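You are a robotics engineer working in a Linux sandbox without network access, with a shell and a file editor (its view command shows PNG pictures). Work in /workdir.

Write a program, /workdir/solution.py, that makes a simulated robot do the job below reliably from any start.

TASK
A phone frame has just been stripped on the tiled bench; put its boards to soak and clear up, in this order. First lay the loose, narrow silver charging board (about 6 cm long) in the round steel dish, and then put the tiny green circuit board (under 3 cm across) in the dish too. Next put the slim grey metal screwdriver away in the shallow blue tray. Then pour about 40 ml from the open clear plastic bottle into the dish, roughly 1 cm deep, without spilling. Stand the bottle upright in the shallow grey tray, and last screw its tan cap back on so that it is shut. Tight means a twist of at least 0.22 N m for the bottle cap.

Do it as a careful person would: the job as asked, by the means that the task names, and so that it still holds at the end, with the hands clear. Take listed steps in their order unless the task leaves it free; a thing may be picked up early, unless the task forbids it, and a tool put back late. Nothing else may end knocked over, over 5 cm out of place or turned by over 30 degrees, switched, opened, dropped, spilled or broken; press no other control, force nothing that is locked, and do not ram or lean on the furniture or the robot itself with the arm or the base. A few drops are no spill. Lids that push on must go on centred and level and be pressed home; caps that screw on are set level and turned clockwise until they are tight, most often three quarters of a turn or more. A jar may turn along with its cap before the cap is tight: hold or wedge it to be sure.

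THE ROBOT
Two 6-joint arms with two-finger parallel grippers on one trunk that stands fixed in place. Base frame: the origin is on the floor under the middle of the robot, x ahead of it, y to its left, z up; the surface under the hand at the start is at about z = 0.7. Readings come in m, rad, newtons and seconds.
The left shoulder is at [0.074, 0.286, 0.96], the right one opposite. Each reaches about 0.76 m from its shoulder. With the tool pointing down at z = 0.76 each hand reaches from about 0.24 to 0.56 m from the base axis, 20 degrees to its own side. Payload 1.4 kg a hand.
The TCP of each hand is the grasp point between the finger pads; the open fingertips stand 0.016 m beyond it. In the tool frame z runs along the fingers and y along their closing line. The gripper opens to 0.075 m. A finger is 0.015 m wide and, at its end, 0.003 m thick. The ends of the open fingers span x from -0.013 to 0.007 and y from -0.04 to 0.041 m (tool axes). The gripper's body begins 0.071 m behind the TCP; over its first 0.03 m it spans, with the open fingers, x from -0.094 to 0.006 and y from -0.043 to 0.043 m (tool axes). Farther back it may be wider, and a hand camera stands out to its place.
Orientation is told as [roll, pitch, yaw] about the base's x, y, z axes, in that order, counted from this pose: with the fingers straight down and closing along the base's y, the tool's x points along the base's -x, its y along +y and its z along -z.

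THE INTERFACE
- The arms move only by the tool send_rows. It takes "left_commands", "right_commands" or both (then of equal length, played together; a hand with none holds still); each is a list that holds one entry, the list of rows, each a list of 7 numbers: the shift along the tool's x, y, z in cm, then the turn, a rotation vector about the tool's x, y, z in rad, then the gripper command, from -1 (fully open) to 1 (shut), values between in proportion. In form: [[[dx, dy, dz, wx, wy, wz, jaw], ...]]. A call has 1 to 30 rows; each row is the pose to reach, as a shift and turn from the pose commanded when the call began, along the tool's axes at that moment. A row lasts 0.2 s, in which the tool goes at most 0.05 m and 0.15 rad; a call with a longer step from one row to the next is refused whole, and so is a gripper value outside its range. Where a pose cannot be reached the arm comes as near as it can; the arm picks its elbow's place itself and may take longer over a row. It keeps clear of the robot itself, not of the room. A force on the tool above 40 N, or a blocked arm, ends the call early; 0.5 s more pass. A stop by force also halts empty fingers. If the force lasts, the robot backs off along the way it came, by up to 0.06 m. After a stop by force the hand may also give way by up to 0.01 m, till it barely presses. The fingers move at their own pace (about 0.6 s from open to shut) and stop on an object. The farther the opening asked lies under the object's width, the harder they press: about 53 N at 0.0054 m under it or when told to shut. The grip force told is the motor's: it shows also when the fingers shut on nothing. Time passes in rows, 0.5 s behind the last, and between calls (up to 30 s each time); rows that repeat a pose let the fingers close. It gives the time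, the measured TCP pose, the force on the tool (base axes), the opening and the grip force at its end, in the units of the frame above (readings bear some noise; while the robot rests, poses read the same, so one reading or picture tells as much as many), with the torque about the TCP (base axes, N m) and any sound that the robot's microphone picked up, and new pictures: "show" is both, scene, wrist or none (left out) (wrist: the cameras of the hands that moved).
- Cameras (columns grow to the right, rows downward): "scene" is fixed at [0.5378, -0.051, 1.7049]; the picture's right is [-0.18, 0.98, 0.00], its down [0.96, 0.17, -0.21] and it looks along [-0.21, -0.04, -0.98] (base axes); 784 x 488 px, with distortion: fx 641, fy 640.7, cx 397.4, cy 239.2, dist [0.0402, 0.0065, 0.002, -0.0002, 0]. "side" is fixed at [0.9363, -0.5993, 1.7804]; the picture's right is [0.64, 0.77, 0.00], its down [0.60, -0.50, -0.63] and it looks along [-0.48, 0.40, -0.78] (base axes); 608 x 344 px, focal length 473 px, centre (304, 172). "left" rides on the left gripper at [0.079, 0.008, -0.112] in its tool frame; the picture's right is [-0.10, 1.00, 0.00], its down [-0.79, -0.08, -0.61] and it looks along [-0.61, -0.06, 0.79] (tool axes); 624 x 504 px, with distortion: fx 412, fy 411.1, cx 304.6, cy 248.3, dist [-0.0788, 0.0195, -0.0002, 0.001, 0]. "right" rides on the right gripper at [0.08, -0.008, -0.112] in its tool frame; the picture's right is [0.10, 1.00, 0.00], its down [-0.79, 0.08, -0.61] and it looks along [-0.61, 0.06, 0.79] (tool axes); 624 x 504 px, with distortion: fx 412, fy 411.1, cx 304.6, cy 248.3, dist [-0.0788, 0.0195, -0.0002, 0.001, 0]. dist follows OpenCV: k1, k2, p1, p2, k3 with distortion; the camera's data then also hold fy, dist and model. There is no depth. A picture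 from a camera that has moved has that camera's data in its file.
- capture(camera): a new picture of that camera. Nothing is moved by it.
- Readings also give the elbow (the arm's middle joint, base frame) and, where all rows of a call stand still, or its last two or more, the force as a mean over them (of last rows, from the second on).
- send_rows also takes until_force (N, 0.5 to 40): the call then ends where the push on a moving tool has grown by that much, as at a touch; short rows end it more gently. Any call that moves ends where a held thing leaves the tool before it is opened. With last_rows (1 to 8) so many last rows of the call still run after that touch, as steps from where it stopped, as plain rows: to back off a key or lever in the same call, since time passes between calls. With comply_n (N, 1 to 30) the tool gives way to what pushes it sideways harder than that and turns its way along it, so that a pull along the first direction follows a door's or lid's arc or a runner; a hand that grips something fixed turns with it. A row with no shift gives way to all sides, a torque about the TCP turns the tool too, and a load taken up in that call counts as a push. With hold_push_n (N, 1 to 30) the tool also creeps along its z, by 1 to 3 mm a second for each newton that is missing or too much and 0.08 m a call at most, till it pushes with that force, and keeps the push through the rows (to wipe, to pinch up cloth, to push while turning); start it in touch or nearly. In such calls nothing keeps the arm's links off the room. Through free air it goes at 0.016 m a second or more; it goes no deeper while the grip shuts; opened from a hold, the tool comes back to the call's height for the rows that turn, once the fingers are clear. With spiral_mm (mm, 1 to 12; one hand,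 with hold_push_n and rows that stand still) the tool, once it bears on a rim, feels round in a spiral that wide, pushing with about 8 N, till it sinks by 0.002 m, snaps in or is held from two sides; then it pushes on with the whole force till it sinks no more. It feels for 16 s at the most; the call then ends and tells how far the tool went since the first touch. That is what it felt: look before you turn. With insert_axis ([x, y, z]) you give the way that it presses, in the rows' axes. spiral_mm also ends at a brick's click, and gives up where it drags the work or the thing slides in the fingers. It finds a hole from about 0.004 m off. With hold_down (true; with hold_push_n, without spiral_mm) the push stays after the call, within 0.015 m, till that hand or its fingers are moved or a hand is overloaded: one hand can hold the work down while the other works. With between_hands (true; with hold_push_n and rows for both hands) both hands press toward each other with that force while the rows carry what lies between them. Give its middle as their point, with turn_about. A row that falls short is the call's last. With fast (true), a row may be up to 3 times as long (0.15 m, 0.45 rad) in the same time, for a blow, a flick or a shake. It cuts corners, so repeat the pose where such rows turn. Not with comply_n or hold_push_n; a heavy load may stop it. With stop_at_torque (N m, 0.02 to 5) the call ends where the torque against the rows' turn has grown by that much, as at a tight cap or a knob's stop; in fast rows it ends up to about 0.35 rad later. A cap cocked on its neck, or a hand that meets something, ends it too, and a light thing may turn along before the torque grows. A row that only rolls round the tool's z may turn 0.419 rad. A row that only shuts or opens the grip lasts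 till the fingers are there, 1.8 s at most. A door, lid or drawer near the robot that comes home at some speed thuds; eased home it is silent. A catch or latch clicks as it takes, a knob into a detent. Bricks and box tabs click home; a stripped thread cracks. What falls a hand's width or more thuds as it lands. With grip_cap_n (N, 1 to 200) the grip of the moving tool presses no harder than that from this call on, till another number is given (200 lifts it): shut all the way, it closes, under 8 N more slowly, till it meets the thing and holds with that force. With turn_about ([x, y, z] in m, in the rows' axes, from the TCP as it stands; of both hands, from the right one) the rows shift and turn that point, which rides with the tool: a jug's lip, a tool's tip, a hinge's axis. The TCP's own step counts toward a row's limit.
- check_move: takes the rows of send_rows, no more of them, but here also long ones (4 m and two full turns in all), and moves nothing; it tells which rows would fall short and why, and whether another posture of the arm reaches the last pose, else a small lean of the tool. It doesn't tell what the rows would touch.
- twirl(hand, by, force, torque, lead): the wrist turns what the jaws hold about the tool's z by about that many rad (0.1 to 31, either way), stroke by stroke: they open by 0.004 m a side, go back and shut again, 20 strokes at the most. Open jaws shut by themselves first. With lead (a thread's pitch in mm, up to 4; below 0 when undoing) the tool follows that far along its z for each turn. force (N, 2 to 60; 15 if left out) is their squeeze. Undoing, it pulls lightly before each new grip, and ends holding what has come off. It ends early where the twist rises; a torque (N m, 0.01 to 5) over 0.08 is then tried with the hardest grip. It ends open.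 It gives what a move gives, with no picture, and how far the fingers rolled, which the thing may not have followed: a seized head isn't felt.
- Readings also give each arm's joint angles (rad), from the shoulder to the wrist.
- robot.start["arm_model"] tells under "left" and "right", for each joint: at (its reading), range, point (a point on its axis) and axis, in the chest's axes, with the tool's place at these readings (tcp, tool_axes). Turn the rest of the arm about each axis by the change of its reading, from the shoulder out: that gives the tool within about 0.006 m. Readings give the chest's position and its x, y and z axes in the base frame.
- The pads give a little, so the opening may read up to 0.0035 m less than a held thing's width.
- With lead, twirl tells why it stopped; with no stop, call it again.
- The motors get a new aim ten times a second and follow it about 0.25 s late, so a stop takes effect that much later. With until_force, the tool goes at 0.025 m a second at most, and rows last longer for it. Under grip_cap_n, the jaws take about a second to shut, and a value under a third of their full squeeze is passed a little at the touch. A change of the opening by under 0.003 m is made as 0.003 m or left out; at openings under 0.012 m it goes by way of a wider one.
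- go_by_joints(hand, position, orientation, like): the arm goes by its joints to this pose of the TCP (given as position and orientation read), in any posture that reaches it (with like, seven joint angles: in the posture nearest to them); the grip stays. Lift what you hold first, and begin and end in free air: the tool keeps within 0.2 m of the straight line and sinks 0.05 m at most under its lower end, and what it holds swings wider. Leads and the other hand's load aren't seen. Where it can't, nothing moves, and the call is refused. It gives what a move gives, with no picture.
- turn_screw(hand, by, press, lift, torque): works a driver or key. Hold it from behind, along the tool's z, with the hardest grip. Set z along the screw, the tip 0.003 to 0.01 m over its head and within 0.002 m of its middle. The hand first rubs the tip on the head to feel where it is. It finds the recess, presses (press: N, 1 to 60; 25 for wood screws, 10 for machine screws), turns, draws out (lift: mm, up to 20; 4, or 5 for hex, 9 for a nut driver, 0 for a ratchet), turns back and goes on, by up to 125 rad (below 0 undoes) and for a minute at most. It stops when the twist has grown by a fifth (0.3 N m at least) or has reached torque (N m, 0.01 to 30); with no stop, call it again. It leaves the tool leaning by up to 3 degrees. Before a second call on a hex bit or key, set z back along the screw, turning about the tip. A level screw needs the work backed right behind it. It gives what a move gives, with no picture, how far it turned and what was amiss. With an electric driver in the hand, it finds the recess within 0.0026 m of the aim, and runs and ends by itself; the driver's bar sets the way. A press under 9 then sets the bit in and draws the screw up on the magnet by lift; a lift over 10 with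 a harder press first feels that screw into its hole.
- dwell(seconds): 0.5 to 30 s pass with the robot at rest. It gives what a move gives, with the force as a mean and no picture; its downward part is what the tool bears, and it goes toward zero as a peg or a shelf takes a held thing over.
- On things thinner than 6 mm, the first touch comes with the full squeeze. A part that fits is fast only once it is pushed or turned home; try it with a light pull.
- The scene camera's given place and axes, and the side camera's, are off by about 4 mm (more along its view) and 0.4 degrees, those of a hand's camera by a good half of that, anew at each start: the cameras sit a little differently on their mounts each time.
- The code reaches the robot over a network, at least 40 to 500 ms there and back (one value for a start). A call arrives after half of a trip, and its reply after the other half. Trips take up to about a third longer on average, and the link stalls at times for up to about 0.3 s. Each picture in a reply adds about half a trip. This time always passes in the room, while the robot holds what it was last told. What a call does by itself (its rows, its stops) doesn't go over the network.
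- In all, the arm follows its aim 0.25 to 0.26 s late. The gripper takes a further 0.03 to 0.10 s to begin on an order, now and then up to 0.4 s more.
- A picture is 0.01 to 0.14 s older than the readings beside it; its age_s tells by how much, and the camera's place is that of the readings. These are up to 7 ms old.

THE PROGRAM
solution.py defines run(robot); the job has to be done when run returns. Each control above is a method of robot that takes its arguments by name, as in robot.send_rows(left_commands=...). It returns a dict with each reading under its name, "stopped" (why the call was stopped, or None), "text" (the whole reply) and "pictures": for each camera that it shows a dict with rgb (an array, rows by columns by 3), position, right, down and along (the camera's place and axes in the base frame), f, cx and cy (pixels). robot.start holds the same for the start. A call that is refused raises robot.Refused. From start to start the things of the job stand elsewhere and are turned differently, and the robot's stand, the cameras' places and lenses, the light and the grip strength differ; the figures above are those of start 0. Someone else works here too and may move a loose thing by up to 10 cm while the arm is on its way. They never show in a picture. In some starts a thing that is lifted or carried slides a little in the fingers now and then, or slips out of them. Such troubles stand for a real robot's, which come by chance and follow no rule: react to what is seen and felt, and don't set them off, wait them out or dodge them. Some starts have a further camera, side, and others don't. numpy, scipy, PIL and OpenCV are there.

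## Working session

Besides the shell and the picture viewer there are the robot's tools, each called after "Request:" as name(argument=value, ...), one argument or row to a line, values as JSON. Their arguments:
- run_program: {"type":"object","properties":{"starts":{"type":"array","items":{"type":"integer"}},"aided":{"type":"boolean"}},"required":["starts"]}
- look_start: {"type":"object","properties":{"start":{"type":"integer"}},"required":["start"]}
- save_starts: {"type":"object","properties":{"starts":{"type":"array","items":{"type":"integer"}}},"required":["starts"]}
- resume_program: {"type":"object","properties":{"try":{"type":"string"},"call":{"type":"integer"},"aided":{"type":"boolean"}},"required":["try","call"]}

Start 0 reads:
t: 0.0
left_position: [0.2709, 0.0393, 0.9683]
left_orientation: [0.0, -0.01, -0.004]
left_contact_force: [0.2, -0.6, 0.5]
left_moment: [0.0, 0.0, -0.01]
left_grip_width: 0.075
left_grasp_force: 0.0
left_joint angles: [0.799, 0.351, 0.0, 1.456, 1.326, 1.578, 0.796]
left_elbow: [0.137, 0.2209, 1.2081]
right_position: [0.2902, -0.1634, 0.9945]
right_orientation: [0.009, 0.0, 0.0]
right_contact_force: [0.5, -0.4, 0.2]
right_moment: [0.03, 0.0, 0.01]
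right_grip_width: 0.075
right_grasp_force: 0.0
right_joint angles: [0.457, 0.127, 0.0, 1.632, 1.379, 1.562, 0.457]
right_elbow: [0.1079, -0.2758, 1.222]
chest position: [-0.0, -0.0, 0.9601]
chest axes: [[1.0, -0.0002, 0.0], [0.0002, 1.0, 0.0], [0.0, 0.0, 1.0]]
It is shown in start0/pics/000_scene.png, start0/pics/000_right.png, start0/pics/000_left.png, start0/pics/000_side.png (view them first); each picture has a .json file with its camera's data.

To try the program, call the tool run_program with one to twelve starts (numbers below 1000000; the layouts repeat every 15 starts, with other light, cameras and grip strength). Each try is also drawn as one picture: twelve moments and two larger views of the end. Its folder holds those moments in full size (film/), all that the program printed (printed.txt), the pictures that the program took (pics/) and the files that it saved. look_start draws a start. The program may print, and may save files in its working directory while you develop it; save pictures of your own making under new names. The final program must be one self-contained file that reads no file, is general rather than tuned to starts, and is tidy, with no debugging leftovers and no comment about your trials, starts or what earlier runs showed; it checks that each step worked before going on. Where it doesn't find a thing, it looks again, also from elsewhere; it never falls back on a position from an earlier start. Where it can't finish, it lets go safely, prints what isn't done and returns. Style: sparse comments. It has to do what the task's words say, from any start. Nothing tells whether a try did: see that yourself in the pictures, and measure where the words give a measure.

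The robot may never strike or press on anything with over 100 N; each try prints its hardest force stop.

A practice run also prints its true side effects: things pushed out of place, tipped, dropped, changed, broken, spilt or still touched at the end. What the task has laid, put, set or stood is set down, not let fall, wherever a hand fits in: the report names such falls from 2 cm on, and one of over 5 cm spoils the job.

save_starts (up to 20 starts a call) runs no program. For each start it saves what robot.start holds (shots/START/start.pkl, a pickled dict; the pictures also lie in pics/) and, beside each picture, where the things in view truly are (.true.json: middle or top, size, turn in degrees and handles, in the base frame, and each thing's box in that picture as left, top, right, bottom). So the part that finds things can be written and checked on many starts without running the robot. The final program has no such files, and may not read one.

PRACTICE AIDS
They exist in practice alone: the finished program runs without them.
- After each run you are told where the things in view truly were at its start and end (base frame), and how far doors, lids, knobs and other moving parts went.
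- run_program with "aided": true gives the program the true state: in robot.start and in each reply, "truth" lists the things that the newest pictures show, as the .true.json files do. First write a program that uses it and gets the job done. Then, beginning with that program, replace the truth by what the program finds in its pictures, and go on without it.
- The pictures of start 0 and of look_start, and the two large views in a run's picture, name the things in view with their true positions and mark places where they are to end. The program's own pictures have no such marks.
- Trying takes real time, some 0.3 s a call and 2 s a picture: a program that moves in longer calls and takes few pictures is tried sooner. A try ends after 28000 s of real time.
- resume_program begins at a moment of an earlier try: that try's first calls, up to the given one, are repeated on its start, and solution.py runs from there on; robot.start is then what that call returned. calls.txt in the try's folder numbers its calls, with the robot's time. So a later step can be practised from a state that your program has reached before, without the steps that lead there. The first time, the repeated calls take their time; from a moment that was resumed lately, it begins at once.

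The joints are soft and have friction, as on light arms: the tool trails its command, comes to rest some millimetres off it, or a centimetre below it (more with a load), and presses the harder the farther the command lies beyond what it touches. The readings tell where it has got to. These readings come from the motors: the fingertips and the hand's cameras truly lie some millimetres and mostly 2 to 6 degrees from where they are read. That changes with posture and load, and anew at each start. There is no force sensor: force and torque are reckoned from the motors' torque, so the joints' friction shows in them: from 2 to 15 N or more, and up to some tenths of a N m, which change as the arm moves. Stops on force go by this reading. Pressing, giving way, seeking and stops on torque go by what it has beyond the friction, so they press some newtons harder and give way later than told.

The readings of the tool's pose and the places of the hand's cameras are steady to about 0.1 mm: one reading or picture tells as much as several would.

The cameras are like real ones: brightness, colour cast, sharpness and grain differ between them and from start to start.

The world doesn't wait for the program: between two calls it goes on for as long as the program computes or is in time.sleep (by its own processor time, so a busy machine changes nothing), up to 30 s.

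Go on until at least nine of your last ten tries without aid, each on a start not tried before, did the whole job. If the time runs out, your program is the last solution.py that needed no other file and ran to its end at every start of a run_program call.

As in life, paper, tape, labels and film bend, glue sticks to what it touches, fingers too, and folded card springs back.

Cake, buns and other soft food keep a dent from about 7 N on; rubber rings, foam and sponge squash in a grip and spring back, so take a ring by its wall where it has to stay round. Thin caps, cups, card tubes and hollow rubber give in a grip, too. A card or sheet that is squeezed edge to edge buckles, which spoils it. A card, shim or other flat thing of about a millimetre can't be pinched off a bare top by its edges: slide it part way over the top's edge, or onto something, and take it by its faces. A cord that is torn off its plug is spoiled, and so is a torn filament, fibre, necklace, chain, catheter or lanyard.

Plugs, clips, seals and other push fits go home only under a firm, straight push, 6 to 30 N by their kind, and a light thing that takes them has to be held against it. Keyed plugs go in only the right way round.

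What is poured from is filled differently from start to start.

```bash
cd /workdir; ls -laR . | head -50; nproc; free -g; python3 -V; cat start0/pics/*.json
```

```text
.:
total 16
drwxr-xr-x  4 agent agent 4096 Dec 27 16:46 .
drwxr-xr-x 22 root  root  4096 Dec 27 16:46 ..
drwxr-xr-x  2 agent agent 4096 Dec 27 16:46 pics
drwxr-xr-x  3 agent agent 4096 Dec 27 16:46 start0

./pics:
total 8
drwxr-xr-x 2 agent agent 4096 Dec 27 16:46 .
drwxr-xr-x 4 agent agent 4096 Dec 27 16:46 ..

./start0:
total 12
drwxr-xr-x 3 agent agent 4096 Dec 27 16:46 .
drwxr-xr-x 4 agent agent 4096 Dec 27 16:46 ..
drwxr-xr-x 2 agent agent 4096 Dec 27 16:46 pics

./start0/pics:
total 1568
drwxr-xr-x 2 agent agent   4096 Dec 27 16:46 .
drwxr-xr-x 3 agent agent   4096 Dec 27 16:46 ..
-rw-r--r-- 1 agent agent    275 Jan  1  1970 000_left.json
-rw-r--r-- 1 agent agent 355812 Jan  1  1970 000_left.png
-rw-r--r-- 1 agent agent    277 Jan  1  1970 000_right.json
-rw-r--r-- 1 agent agent 457987 Jan  1  1970 000_right.png
-rw-r--r-- 1 agent agent    273 Jan  1  1970 000_scene.json
-rw-r--r-- 1 agent agent 414876 Jan  1  1970 000_scene.png
-rw-r--r-- 1 agent agent    198 Jan  1  1970 000_side.json
-rw-r--r-- 1 agent agent 344488 Jan  1  1970 000_side.png
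2
               total        used        free      shared  buff/cache   available
Mem:               3           0           3           0           0           3
Swap:              0           0           0
Python 3.13.15
{"position": [0.1905, 0.0472, 1.0799], "right": [0.1005, 0.9949, 0.0011], "down": [0.7813, -0.0795, 0.619], "along": [0.616, -0.0613, -0.7853], "f": 412.0, "cx": 304.6, "cy": 248.3, "fy": 411.1, "dist": [-0.0788, 0.0195, -0.0002, 0.001, 0], "model": "radial", "age_s": 0.019}{"position": [0.2111, -0.1725, 1.1067], "right": [-0.0978, 0.9952, 0.0099], "down": [0.7876, 0.0712, 0.6121], "along": [0.6084, 0.0676, -0.7906], "f": 412.0, "cx": 304.6, "cy": 248.3, "fy": 411.1, "dist": [-0.0788, 0.0195, -0.0002, 0.001, 0], "model": "radial", "age_s": 0.031}{"position": [0.5378, -0.051, 1.7049], "right": [-0.1752, 0.9845, 0.0], "down": [0.9624, 0.1713, -0.211], "along": [-0.2077, -0.037, -0.9775], "f": 641.0, "cx": 397.4, "cy": 239.2, "fy": 640.7, "dist": [0.0402, 0.0065, 0.002, -0.0002, 0], "model": "radial", "age_s": 0.038}{"position": [0.9363, -0.5993, 1.7804], "right": [0.6434, 0.7655, 0.0], "down": [0.5963, -0.5011, -0.6272], "along": [-0.4801, 0.4035, -0.7789], "f": 472.6, "cx": 304.0, "cy": 172.0, "age_s": 0.047}
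```

View /workdir/start0/pics/000_scene.png

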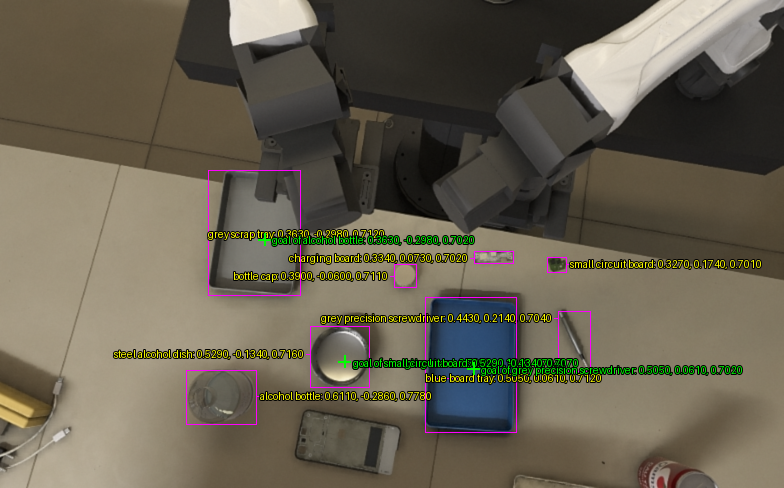

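View /workdir/start0/pics/000_right.png

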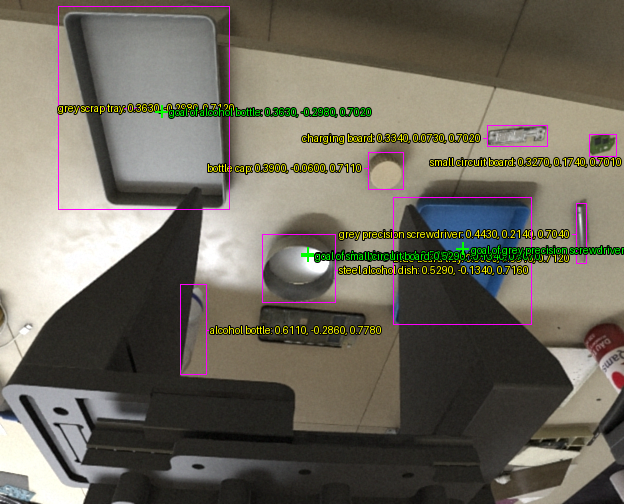

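View /workdir/start0/pics/000_left.png

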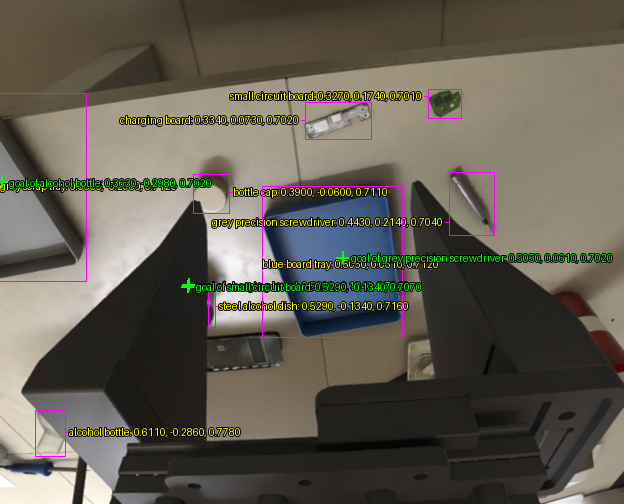

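View /workdir/start0/pics/000_side.png

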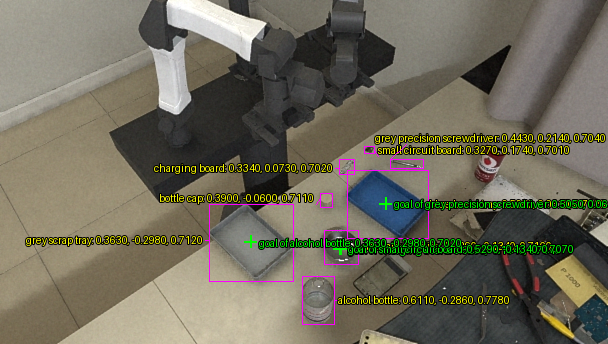

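Request:
save_starts(
  starts=[0,1,2,3,4,5,6,7,8,9,10,11,12,13,14,15,16,17,18,19],
)

```text
shots/0: start.pkl, pics/000_scene.true.json, pics/000_right.true.json, pics/000_left.true.json, pics/000_side.true.json
shots/1: start.pkl, pics/000_scene.true.json, pics/000_right.true.json, pics/000_left.true.json, pics/000_side.true.json
shots/2: start.pkl, pics/000_scene.true.json, pics/000_right.true.json, pics/000_left.true.json, pics/000_side.true.json
shots/3: start.pkl, pics/000_scene.true.json, pics/000_right.true.json, pics/000_left.true.json, pics/000_side.true.json
shots/4: start.pkl, pics/000_scene.true.json, pics/000_right.true.json, pics/000_left.true.json, pics/000_side.true.json
shots/5: start.pkl, pics/000_scene.true.json, pics/000_right.true.json, pics/000_left.true.json, pics/000_side.true.json
shots/6: start.pkl, pics/000_scene.true.json, pics/000_right.true.json, pics/000_left.true.json, pics/000_side.true.json
shots/7: start.pkl, pics/000_scene.true.json, pics/000_right.true.json, pics/000_left.true.json, pics/000_side.true.json
shots/8: start.pkl, pics/000_scene.true.json, pics/000_right.true.json, pics/000_left.true.json, pics/000_side.true.json
shots/9: start.pkl, pics/000_scene.true.json, pics/000_right.true.json, pics/000_left.true.json, pics/000_side.true.json
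shots/10: start.pkl, pics/000_scene.true.json, pics/000_right.true.json, pics/000_left.true.json, pics/000_side.true.json
shots/11: start.pkl, pics/000_scene.true.json, pics/000_right.true.json, pics/000_left.true.json, pics/000_side.true.json
shots/12: start.pkl, pics/000_scene.true.json, pics/000_right.true.json, pics/000_left.true.json, pics/000_side.true.json
shots/13: start.pkl, pics/000_scene.true.json, pics/000_right.true.json, pics/000_left.true.json, pics/000_side.true.json
shots/14: start.pkl, pics/000_scene.true.json, pics/000_right.true.json, pics/000_left.true.json, pics/000_side.true.json
shots/15: start.pkl, pics/000_scene.true.json, pics/000_right.true.json, pics/000_left.true.json, pics/000_side.true.json
shots/16: start.pkl, pics/000_scene.true.json, pics/000_right.true.json, pics/000_left.true.json, pics/000_side.true.json
shots/17: start.pkl, pics/000_scene.true.json, pics/000_right.true.json, pics/000_left.true.json, pics/000_side.true.json
shots/18: start.pkl, pics/000_scene.true.json, pics/000_right.true.json, pics/000_left.true.json, pics/000_side.true.json
shots/19: start.pkl, pics/000_scene.true.json, pics/000_right.true.json, pics/000_left.true.json, pics/000_side.true.json
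```

```bash
cd /workdir; ls -R shots/0; cat shots/0/pics/000_scene.true.json; echo; python3 -c "
import pickle,pprint
s=pickle.load(open('shots/0/start.pkl','rb'))
for k,v in s.items():
    if k=='pictures':
        for c,p in v.items(): print(c,{a:(b.shape if hasattr(b,'shape') else b) for a,b in p.items()})
    else: print(k,':'); pprint.pprint(v,width=200)
"; pip list 2>/dev/null
```

```text
shots/0:
pics
start.pkl

shots/0/pics:
000_left.json
000_left.png
000_left.true.json
000_right.json
000_right.png
000_right.true.json
000_scene.json
000_scene.png
000_scene.true.json
000_side.json
000_side.png
000_side.true.json
{"time_s": 0.0, "things": [{"name": "charging board", "centre": [0.334, 0.073, 0.702], "size": [0.016, 0.062, 0.004], "yaw": 14.0, "tilt": 0, "foot_top_z": [0.7, 0.704], "box": [474, 251, 513, 263]}, {"name": "dish", "top": [0.529, -0.134, 0.704], "size": [0.056, 0.056], "yaw": 172.0}, {"name": "small circuit board", "centre": [0.327, 0.174, 0.701], "size": [0.028, 0.024, 0.001], "yaw": -60.0, "tilt": 0, "foot_top_z": [0.7, 0.701], "box": [547, 257, 566, 272]}, {"name": "steel alcohol dish", "centre": [0.529, -0.134, 0.716], "size": [0.088, 0.086, 0.032], "yaw": 172.0, "tilt": 0, "foot_top_z": [0.7, 0.732], "box": [310, 326, 369, 387]}, {"name": "grey precision screwdriver", "centre": [0.443, 0.214, 0.704], "size": [0.099, 0.008, 0.009], "yaw": 33.0, "tilt": 0, "foot_top_z": [0.7, 0.709], "box": [558, 311, 590, 371]}, {"name": "board tray", "top": [0.505, 0.061, 0.702], "size": [0.176, 0.116], "yaw": 6.0}, {"name": "alcohol bottle", "centre": [0.611, -0.286, 0.778], "size": [0.071, 0.071, 0.156], "yaw": 104.0, "tilt": 0, "foot_top_z": [0.7, 0.856], "box": [186, 370, 256, 424]}, {"name": "scrap tray", "top": [0.363, -0.298, 0.702], "size": [0.176, 0.116],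 "yaw": -175.0}, {"name": "bottle cap", "centre": [0.39, -0.06, 0.711], "size": [0.033, 0.033, 0.022], "yaw": -90.0, "tilt": 0, "foot_top_z": [0.7, 0.722], "box": [394, 264, 416, 287]}, {"name": "grey scrap tray", "centre": [0.363, -0.298, 0.712], "size": [0.19, 0.13, 0.024], "yaw": -175.0, "tilt": 0, "foot_top_z": [0.7, 0.724], "box": [208, 170, 300, 295]}, {"name": "blue board tray", "centre": [0.505, 0.061, 0.712], "size": [0.19, 0.13, 0.024], "yaw": 6.0, "tilt": 0, "foot_top_z": [0.7, 0.724], "box": [425, 297, 516, 432]}]}
stopped :
None
text :
('t: 0.0\n'
 'left_position: [0.2709, 0.0393, 0.9683]\n'
 'left_orientation: [0.0, -0.01, -0.004]\n'
 'left_contact_force: [0.2, -0.6, 0.5]\n'
 'left_moment: [0.0, 0.0, -0.01]\n'
 'left_grip_width: 0.075\n'
 'left_grasp_force: 0.0\n'
 'left_joint angles: [0.799, 0.351, 0.0, 1.456, 1.326, 1.578, 0.796]\n'
 'left_elbow: [0.137, 0.2209, 1.2081]\n'
 'right_position: [0.2902, -0.1634, 0.9945]\n'
 'right_orientation: [0.009, 0.0, 0.0]\n'
 'right_contact_force: [0.5, -0.4, 0.2]\n'
 'right_moment: [0.03, 0.0, 0.01]\n'
 'right_grip_width: 0.075\n'
 'right_grasp_force: 0.0\n'
 'right_joint angles: [0.457, 0.127, 0.0, 1.632, 1.379, 1.562, 0.457]\n'
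 'right_elbow: [0.1079, -0.2758, 1.222]\n'
 'chest position: [-0.0, -0.0, 0.9601]\n'
 'chest axes: [[1.0, -0.0002, 0.0], [0.0002, 1.0, 0.0], [0.0, 0.0, 1.0]]')
t :
0.0
left_position :
[0.2709, 0.0393, 0.9683]
left_orientation :
[0.0, -0.01, -0.004]
left_contact_force :
[0.2, -0.6, 0.5]
left_moment :
[0.0, 0.0, -0.01]
left_grip_width :
0.075
left_grasp_force :
0.0
left_joint angles :
[0.799, 0.351, 0.0, 1.456, 1.326, 1.578, 0.796]
left_elbow :
[0.137, 0.2209, 1.2081]
right_position :
[0.2902, -0.1634, 0.9945]
right_orientation :
[0.009, 0.0, 0.0]
right_contact_force :
[0.5, -0.4, 0.2]
right_moment :
[0.03, 0.0, 0.01]
right_grip_width :
0.075
right_grasp_force :
0.0
right_joint angles :
[0.457, 0.127, 0.0, 1.632, 1.379, 1.562, 0.457]
right_elbow :
[0.1079, -0.2758, 1.222]
chest position :
[-0.0, -0.0, 0.9601]
chest axes :
[[1.0, -0.0002, 0.0], [0.0002, 1.0, 0.0], [0.0, 0.0, 1.0]]
scene {'position': (3,), 'right': (3,), 'down': (3,), 'along': (3,), 'f': 641.0, 'cx': 397.4, 'cy': 239.2, 'fy': 640.7, 'dist': (5,), 'model': 'radial', 'age_s': 0.038, 'rgb': (488, 784, 3)}
right {'position': (3,), 'right': (3,), 'down': (3,), 'along': (3,), 'f': 412.0, 'cx': 304.6, 'cy': 248.3, 'fy': 411.1, 'dist': (5,), 'model': 'radial', 'age_s': 0.031, 'rgb': (504, 624, 3)}
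left {'position': (3,), 'right': (3,), 'down': (3,), 'along': (3,), 'f': 412.0, 'cx': 304.6, 'cy': 248.3, 'fy': 411.1, 'dist': (5,), 'model': 'radial', 'age_s': 0.019, 'rgb': (504, 624, 3)}
side {'position': (3,), 'right': (3,), 'down': (3,), 'along': (3,), 'f': 472.6, 'cx': 304.0, 'cy': 172.0, 'age_s': 0.047, 'rgb': (344, 608, 3)}
arm_model :
{'left': {'at': [0.79971, 0.35081, 0.0, 1.45613, 1.32732, 1.57725, 0.79674],
          'axis': [[0.0, 0.0, -1.0], [0.7172, 0.6969, 0.0], [0.0, 0.0, 0.0], [0.7172, 0.6969, 0.0], [0.7172, 0.6969, 0.0], [0.6968, -0.7172, 0.0073], [-0.0098, 0.0007, 1.0]],
          'point': [[0.06, 0.3, -0.0409], [0.0739, 0.2856, 0.0], [0.0739, 0.2856, 0.0], [0.1371, 0.2206, 0.2479], [0.3129, 0.0397, 0.2489], [0.3408, 0.011, 0.1752], [0.3137, 0.0393, 0.1396]],
          'range': [[-2.58309, 3.01942], [-1.53589, 2.05949], [0.0, 0.0], [0.03491, 3.05433], [-1.53589, 1.53589], [0.03491, 3.10669], [-2.05949, 2.05949]],
          'slides': [False, False, False, False, False, False, False],
          'tcp': [0.2709, 0.0393, 0.0082],
          'tool_axes': [[-0.9999, 0.0031, -0.0098], [0.0031, 1.0, -0.0007], [0.0098, -0.0007, -1.0]]},
 'right': {'at': [0.45763, 0.12741, 0.0, 1.63153, 1.37864, 1.56259, 0.45745],
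           'axis': [[0.0, 0.0, 1.0], [-0.4418, 0.8971, 0.0], [0.0, 0.0, 0.0], [-0.4418, 0.8971, 0.0], [-0.4418, 0.8971, 0.0], [-0.8971, -0.4418, -0.0039], [-0.0001, 0.0091, -1.0]],
           'point': [[0.06, -0.3, -0.0409], [0.0779, -0.2911, 0.0], [0.0779, -0.2911, 0.0], [0.108, -0.2763, 0.2619], [0.334, -0.165, 0.275], [0.3697, -0.1475, 0.2011], [0.3343, -0.1646, 0.1657]],
           'range': [[-2.58309, 3.01942], [-1.53589, 2.05949], [0.0, 0.0], [0.03491, 3.05433], [-1.53589, 1.53589], [0.03491, 3.10669], [-2.05949, 2.05949]],
           'slides': [False, False, False, False, False, False, False],
           'tcp': [0.2903, -0.1634, 0.0347],
           'tool_axes': [[-1.0, -0.0002, 0.0001], [-0.0002, 1.0, 0.0091], [-0.0001, 0.0091, -1.0]]}}
```

```bash
cd /workdir; cat > tab.py <<'E'
import json,glob,pickle,sys
import numpy as np
for s in range(20):
    th={}
    for f in glob.glob(f'shots/{s}/pics/*.true.json'):
        for t in json.load(open(f))['things']: th[t['name']]=t
    st=pickle.load(open(f'shots/{s}/start.pkl','rb'))
    print('==',s,list(st['pictures']),st['left_position'],st['right_position'],st['chest position'], st['pictures']['scene']['position'],st['pictures']['scene']['f'])
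    for n in sorted(th):
        t=th[n]; print('   ',n,t.get('centre',t.get('top')),t['size'],t['yaw'],t.get('foot_top_z',''))
E
python3 tab.py; python3 -c "
import cv2,scipy,numpy,PIL;print(cv2.__version__,scipy.__version__,numpy.__version__,PIL.__version__)"; python3 -c "import torch" ; python3 -c "import matplotlib"; python3 -c "import sklearn"; which gcc g++ cc
```

```text
== 0 ['scene', 'right', 'left', 'side'] [0.2709, 0.0393, 0.9683] [0.2902, -0.1634, 0.9945] [-0.0, -0.0, 0.9601] [ 0.5378 -0.051   1.7049] 641.0
    alcohol bottle [0.611, -0.286, 0.778] [0.071, 0.071, 0.156] 104.0 [0.7, 0.856]
    blue board tray [0.505, 0.061, 0.712] [0.19, 0.13, 0.024] 6.0 [0.7, 0.724]
    board tray [0.505, 0.061, 0.702] [0.176, 0.116] 6.0 
    bottle cap [0.39, -0.06, 0.711] [0.033, 0.033, 0.022] -90.0 [0.7, 0.722]
    charging board [0.334, 0.073, 0.702] [0.016, 0.062, 0.004] 14.0 [0.7, 0.704]
    dish [0.529, -0.134, 0.704] [0.056, 0.056] 172.0 
    grey precision screwdriver [0.443, 0.214, 0.704] [0.099, 0.008, 0.009] 33.0 [0.7, 0.709]
    grey scrap tray [0.363, -0.298, 0.712] [0.19, 0.13, 0.024] -175.0 [0.7, 0.724]
    scrap tray [0.363, -0.298, 0.702] [0.176, 0.116] -175.0 
    small circuit board [0.327, 0.174, 0.701] [0.028, 0.024, 0.001] -60.0 [0.7, 0.701]
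    steel alcohol dish [0.529, -0.134, 0.716] [0.088, 0.086, 0.032] 172.0 [0.7, 0.732]
== 1 ['scene', 'right', 'left', 'side'] [0.3144, 0.1081, 0.968] [0.3049, -0.1328, 0.9962] [-0.0001, -0.0001, 0.9599] [ 0.065  -0.0284  2.0164] 659.1
    alcohol bottle [0.565, -0.203, 0.778] [0.071, 0.071, 0.156] 98.0 [0.7, 0.856]
    blue board tray [0.47, 0.19, 0.712] [0.19, 0.13, 0.024] -90.0 [0.7, 0.724]
    board tray [0.47, 0.19, 0.702] [0.176, 0.116] -90.0 
    bottle cap [0.29, -0.01, 0.711] [0.033, 0.033, 0.022] -90.0 [0.7, 0.722]
    charging board [0.343, 0.184, 0.702] [0.016, 0.062, 0.004] 65.0 [0.7, 0.704]
    dish [0.42, 0.032, 0.704] [0.056, 0.056] -11.0 
    empty red can [0.516, 0.404, 0.768] [0.054, 0.054, 0.136] -132.0 [0.7, 0.836]
    foil tape strip [0.534, -0.012, 0.702] [0.018, 0.024, 0.0] -90.0 [0.702, 0.702]
4.12.0 1.16.1 2.3.5 12.3.0Traceback (most recent call last):
  File "/workdir/tab.py", line 10, in <module>
    t=th[n]; print('   ',n,t.get('centre',t.get('top')),t['size'],t['yaw'],t.get('foot_top_z',''))
                                                        ~^^^^^^^^
KeyError: 'size'
Traceback (most recent call last):
  File "<string>", line 1, in <module>
    import torch
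ModuleNotFoundError: No module named 'torch'
Traceback (most recent call last):
  File "<string>", line 1, in <module>
    import matplotlib
ModuleNotFoundError: No module named 'matplotlib'
Traceback (most recent call last):
  File "<string>", line 1, in <module>
    import sklearn
ModuleNotFoundError: No module named 'sklearn'
which: no gcc in (/usr/local/sbin:/usr/local/bin:/usr/sbin:/usr/bin:/sbin:/bin)
which: no g++ in (/usr/local/sbin:/usr/local/bin:/usr/sbin:/usr/bin:/sbin:/bin)
which: no cc in (/usr/local/sbin:/usr/local/bin:/usr/sbin:/usr/bin:/sbin:/bin)
```

```bash
cd /workdir; mkdir -p v; python3 -c "
import cv2,numpy as np
for k in range(4):
    ims=[]
    for s in range(k*4,k*4+4):
        im=cv2.imread(f'shots/{s}/pics/000_scene.png'); cv2.putText(im,str(s),(10,30),0,1,(0,0,255),2); ims.append(im); print(im.shape)
    cv2.imwrite(f'v/scene{k}.png',np.vstack([np.hstack(ims[:2]),np.hstack(ims[2:])]))
"
```

```text
(488, 784, 3)
(488, 784, 3)
(488, 784, 3)
(488, 784, 3)
(488, 784, 3)
(488, 784, 3)
(488, 784, 3)
(488, 784, 3)
(488, 784, 3)
(488, 784, 3)
(488, 784, 3)
(488, 784, 3)
(488, 784, 3)
(488, 784, 3)
(488, 784, 3)
(488, 784, 3)
```

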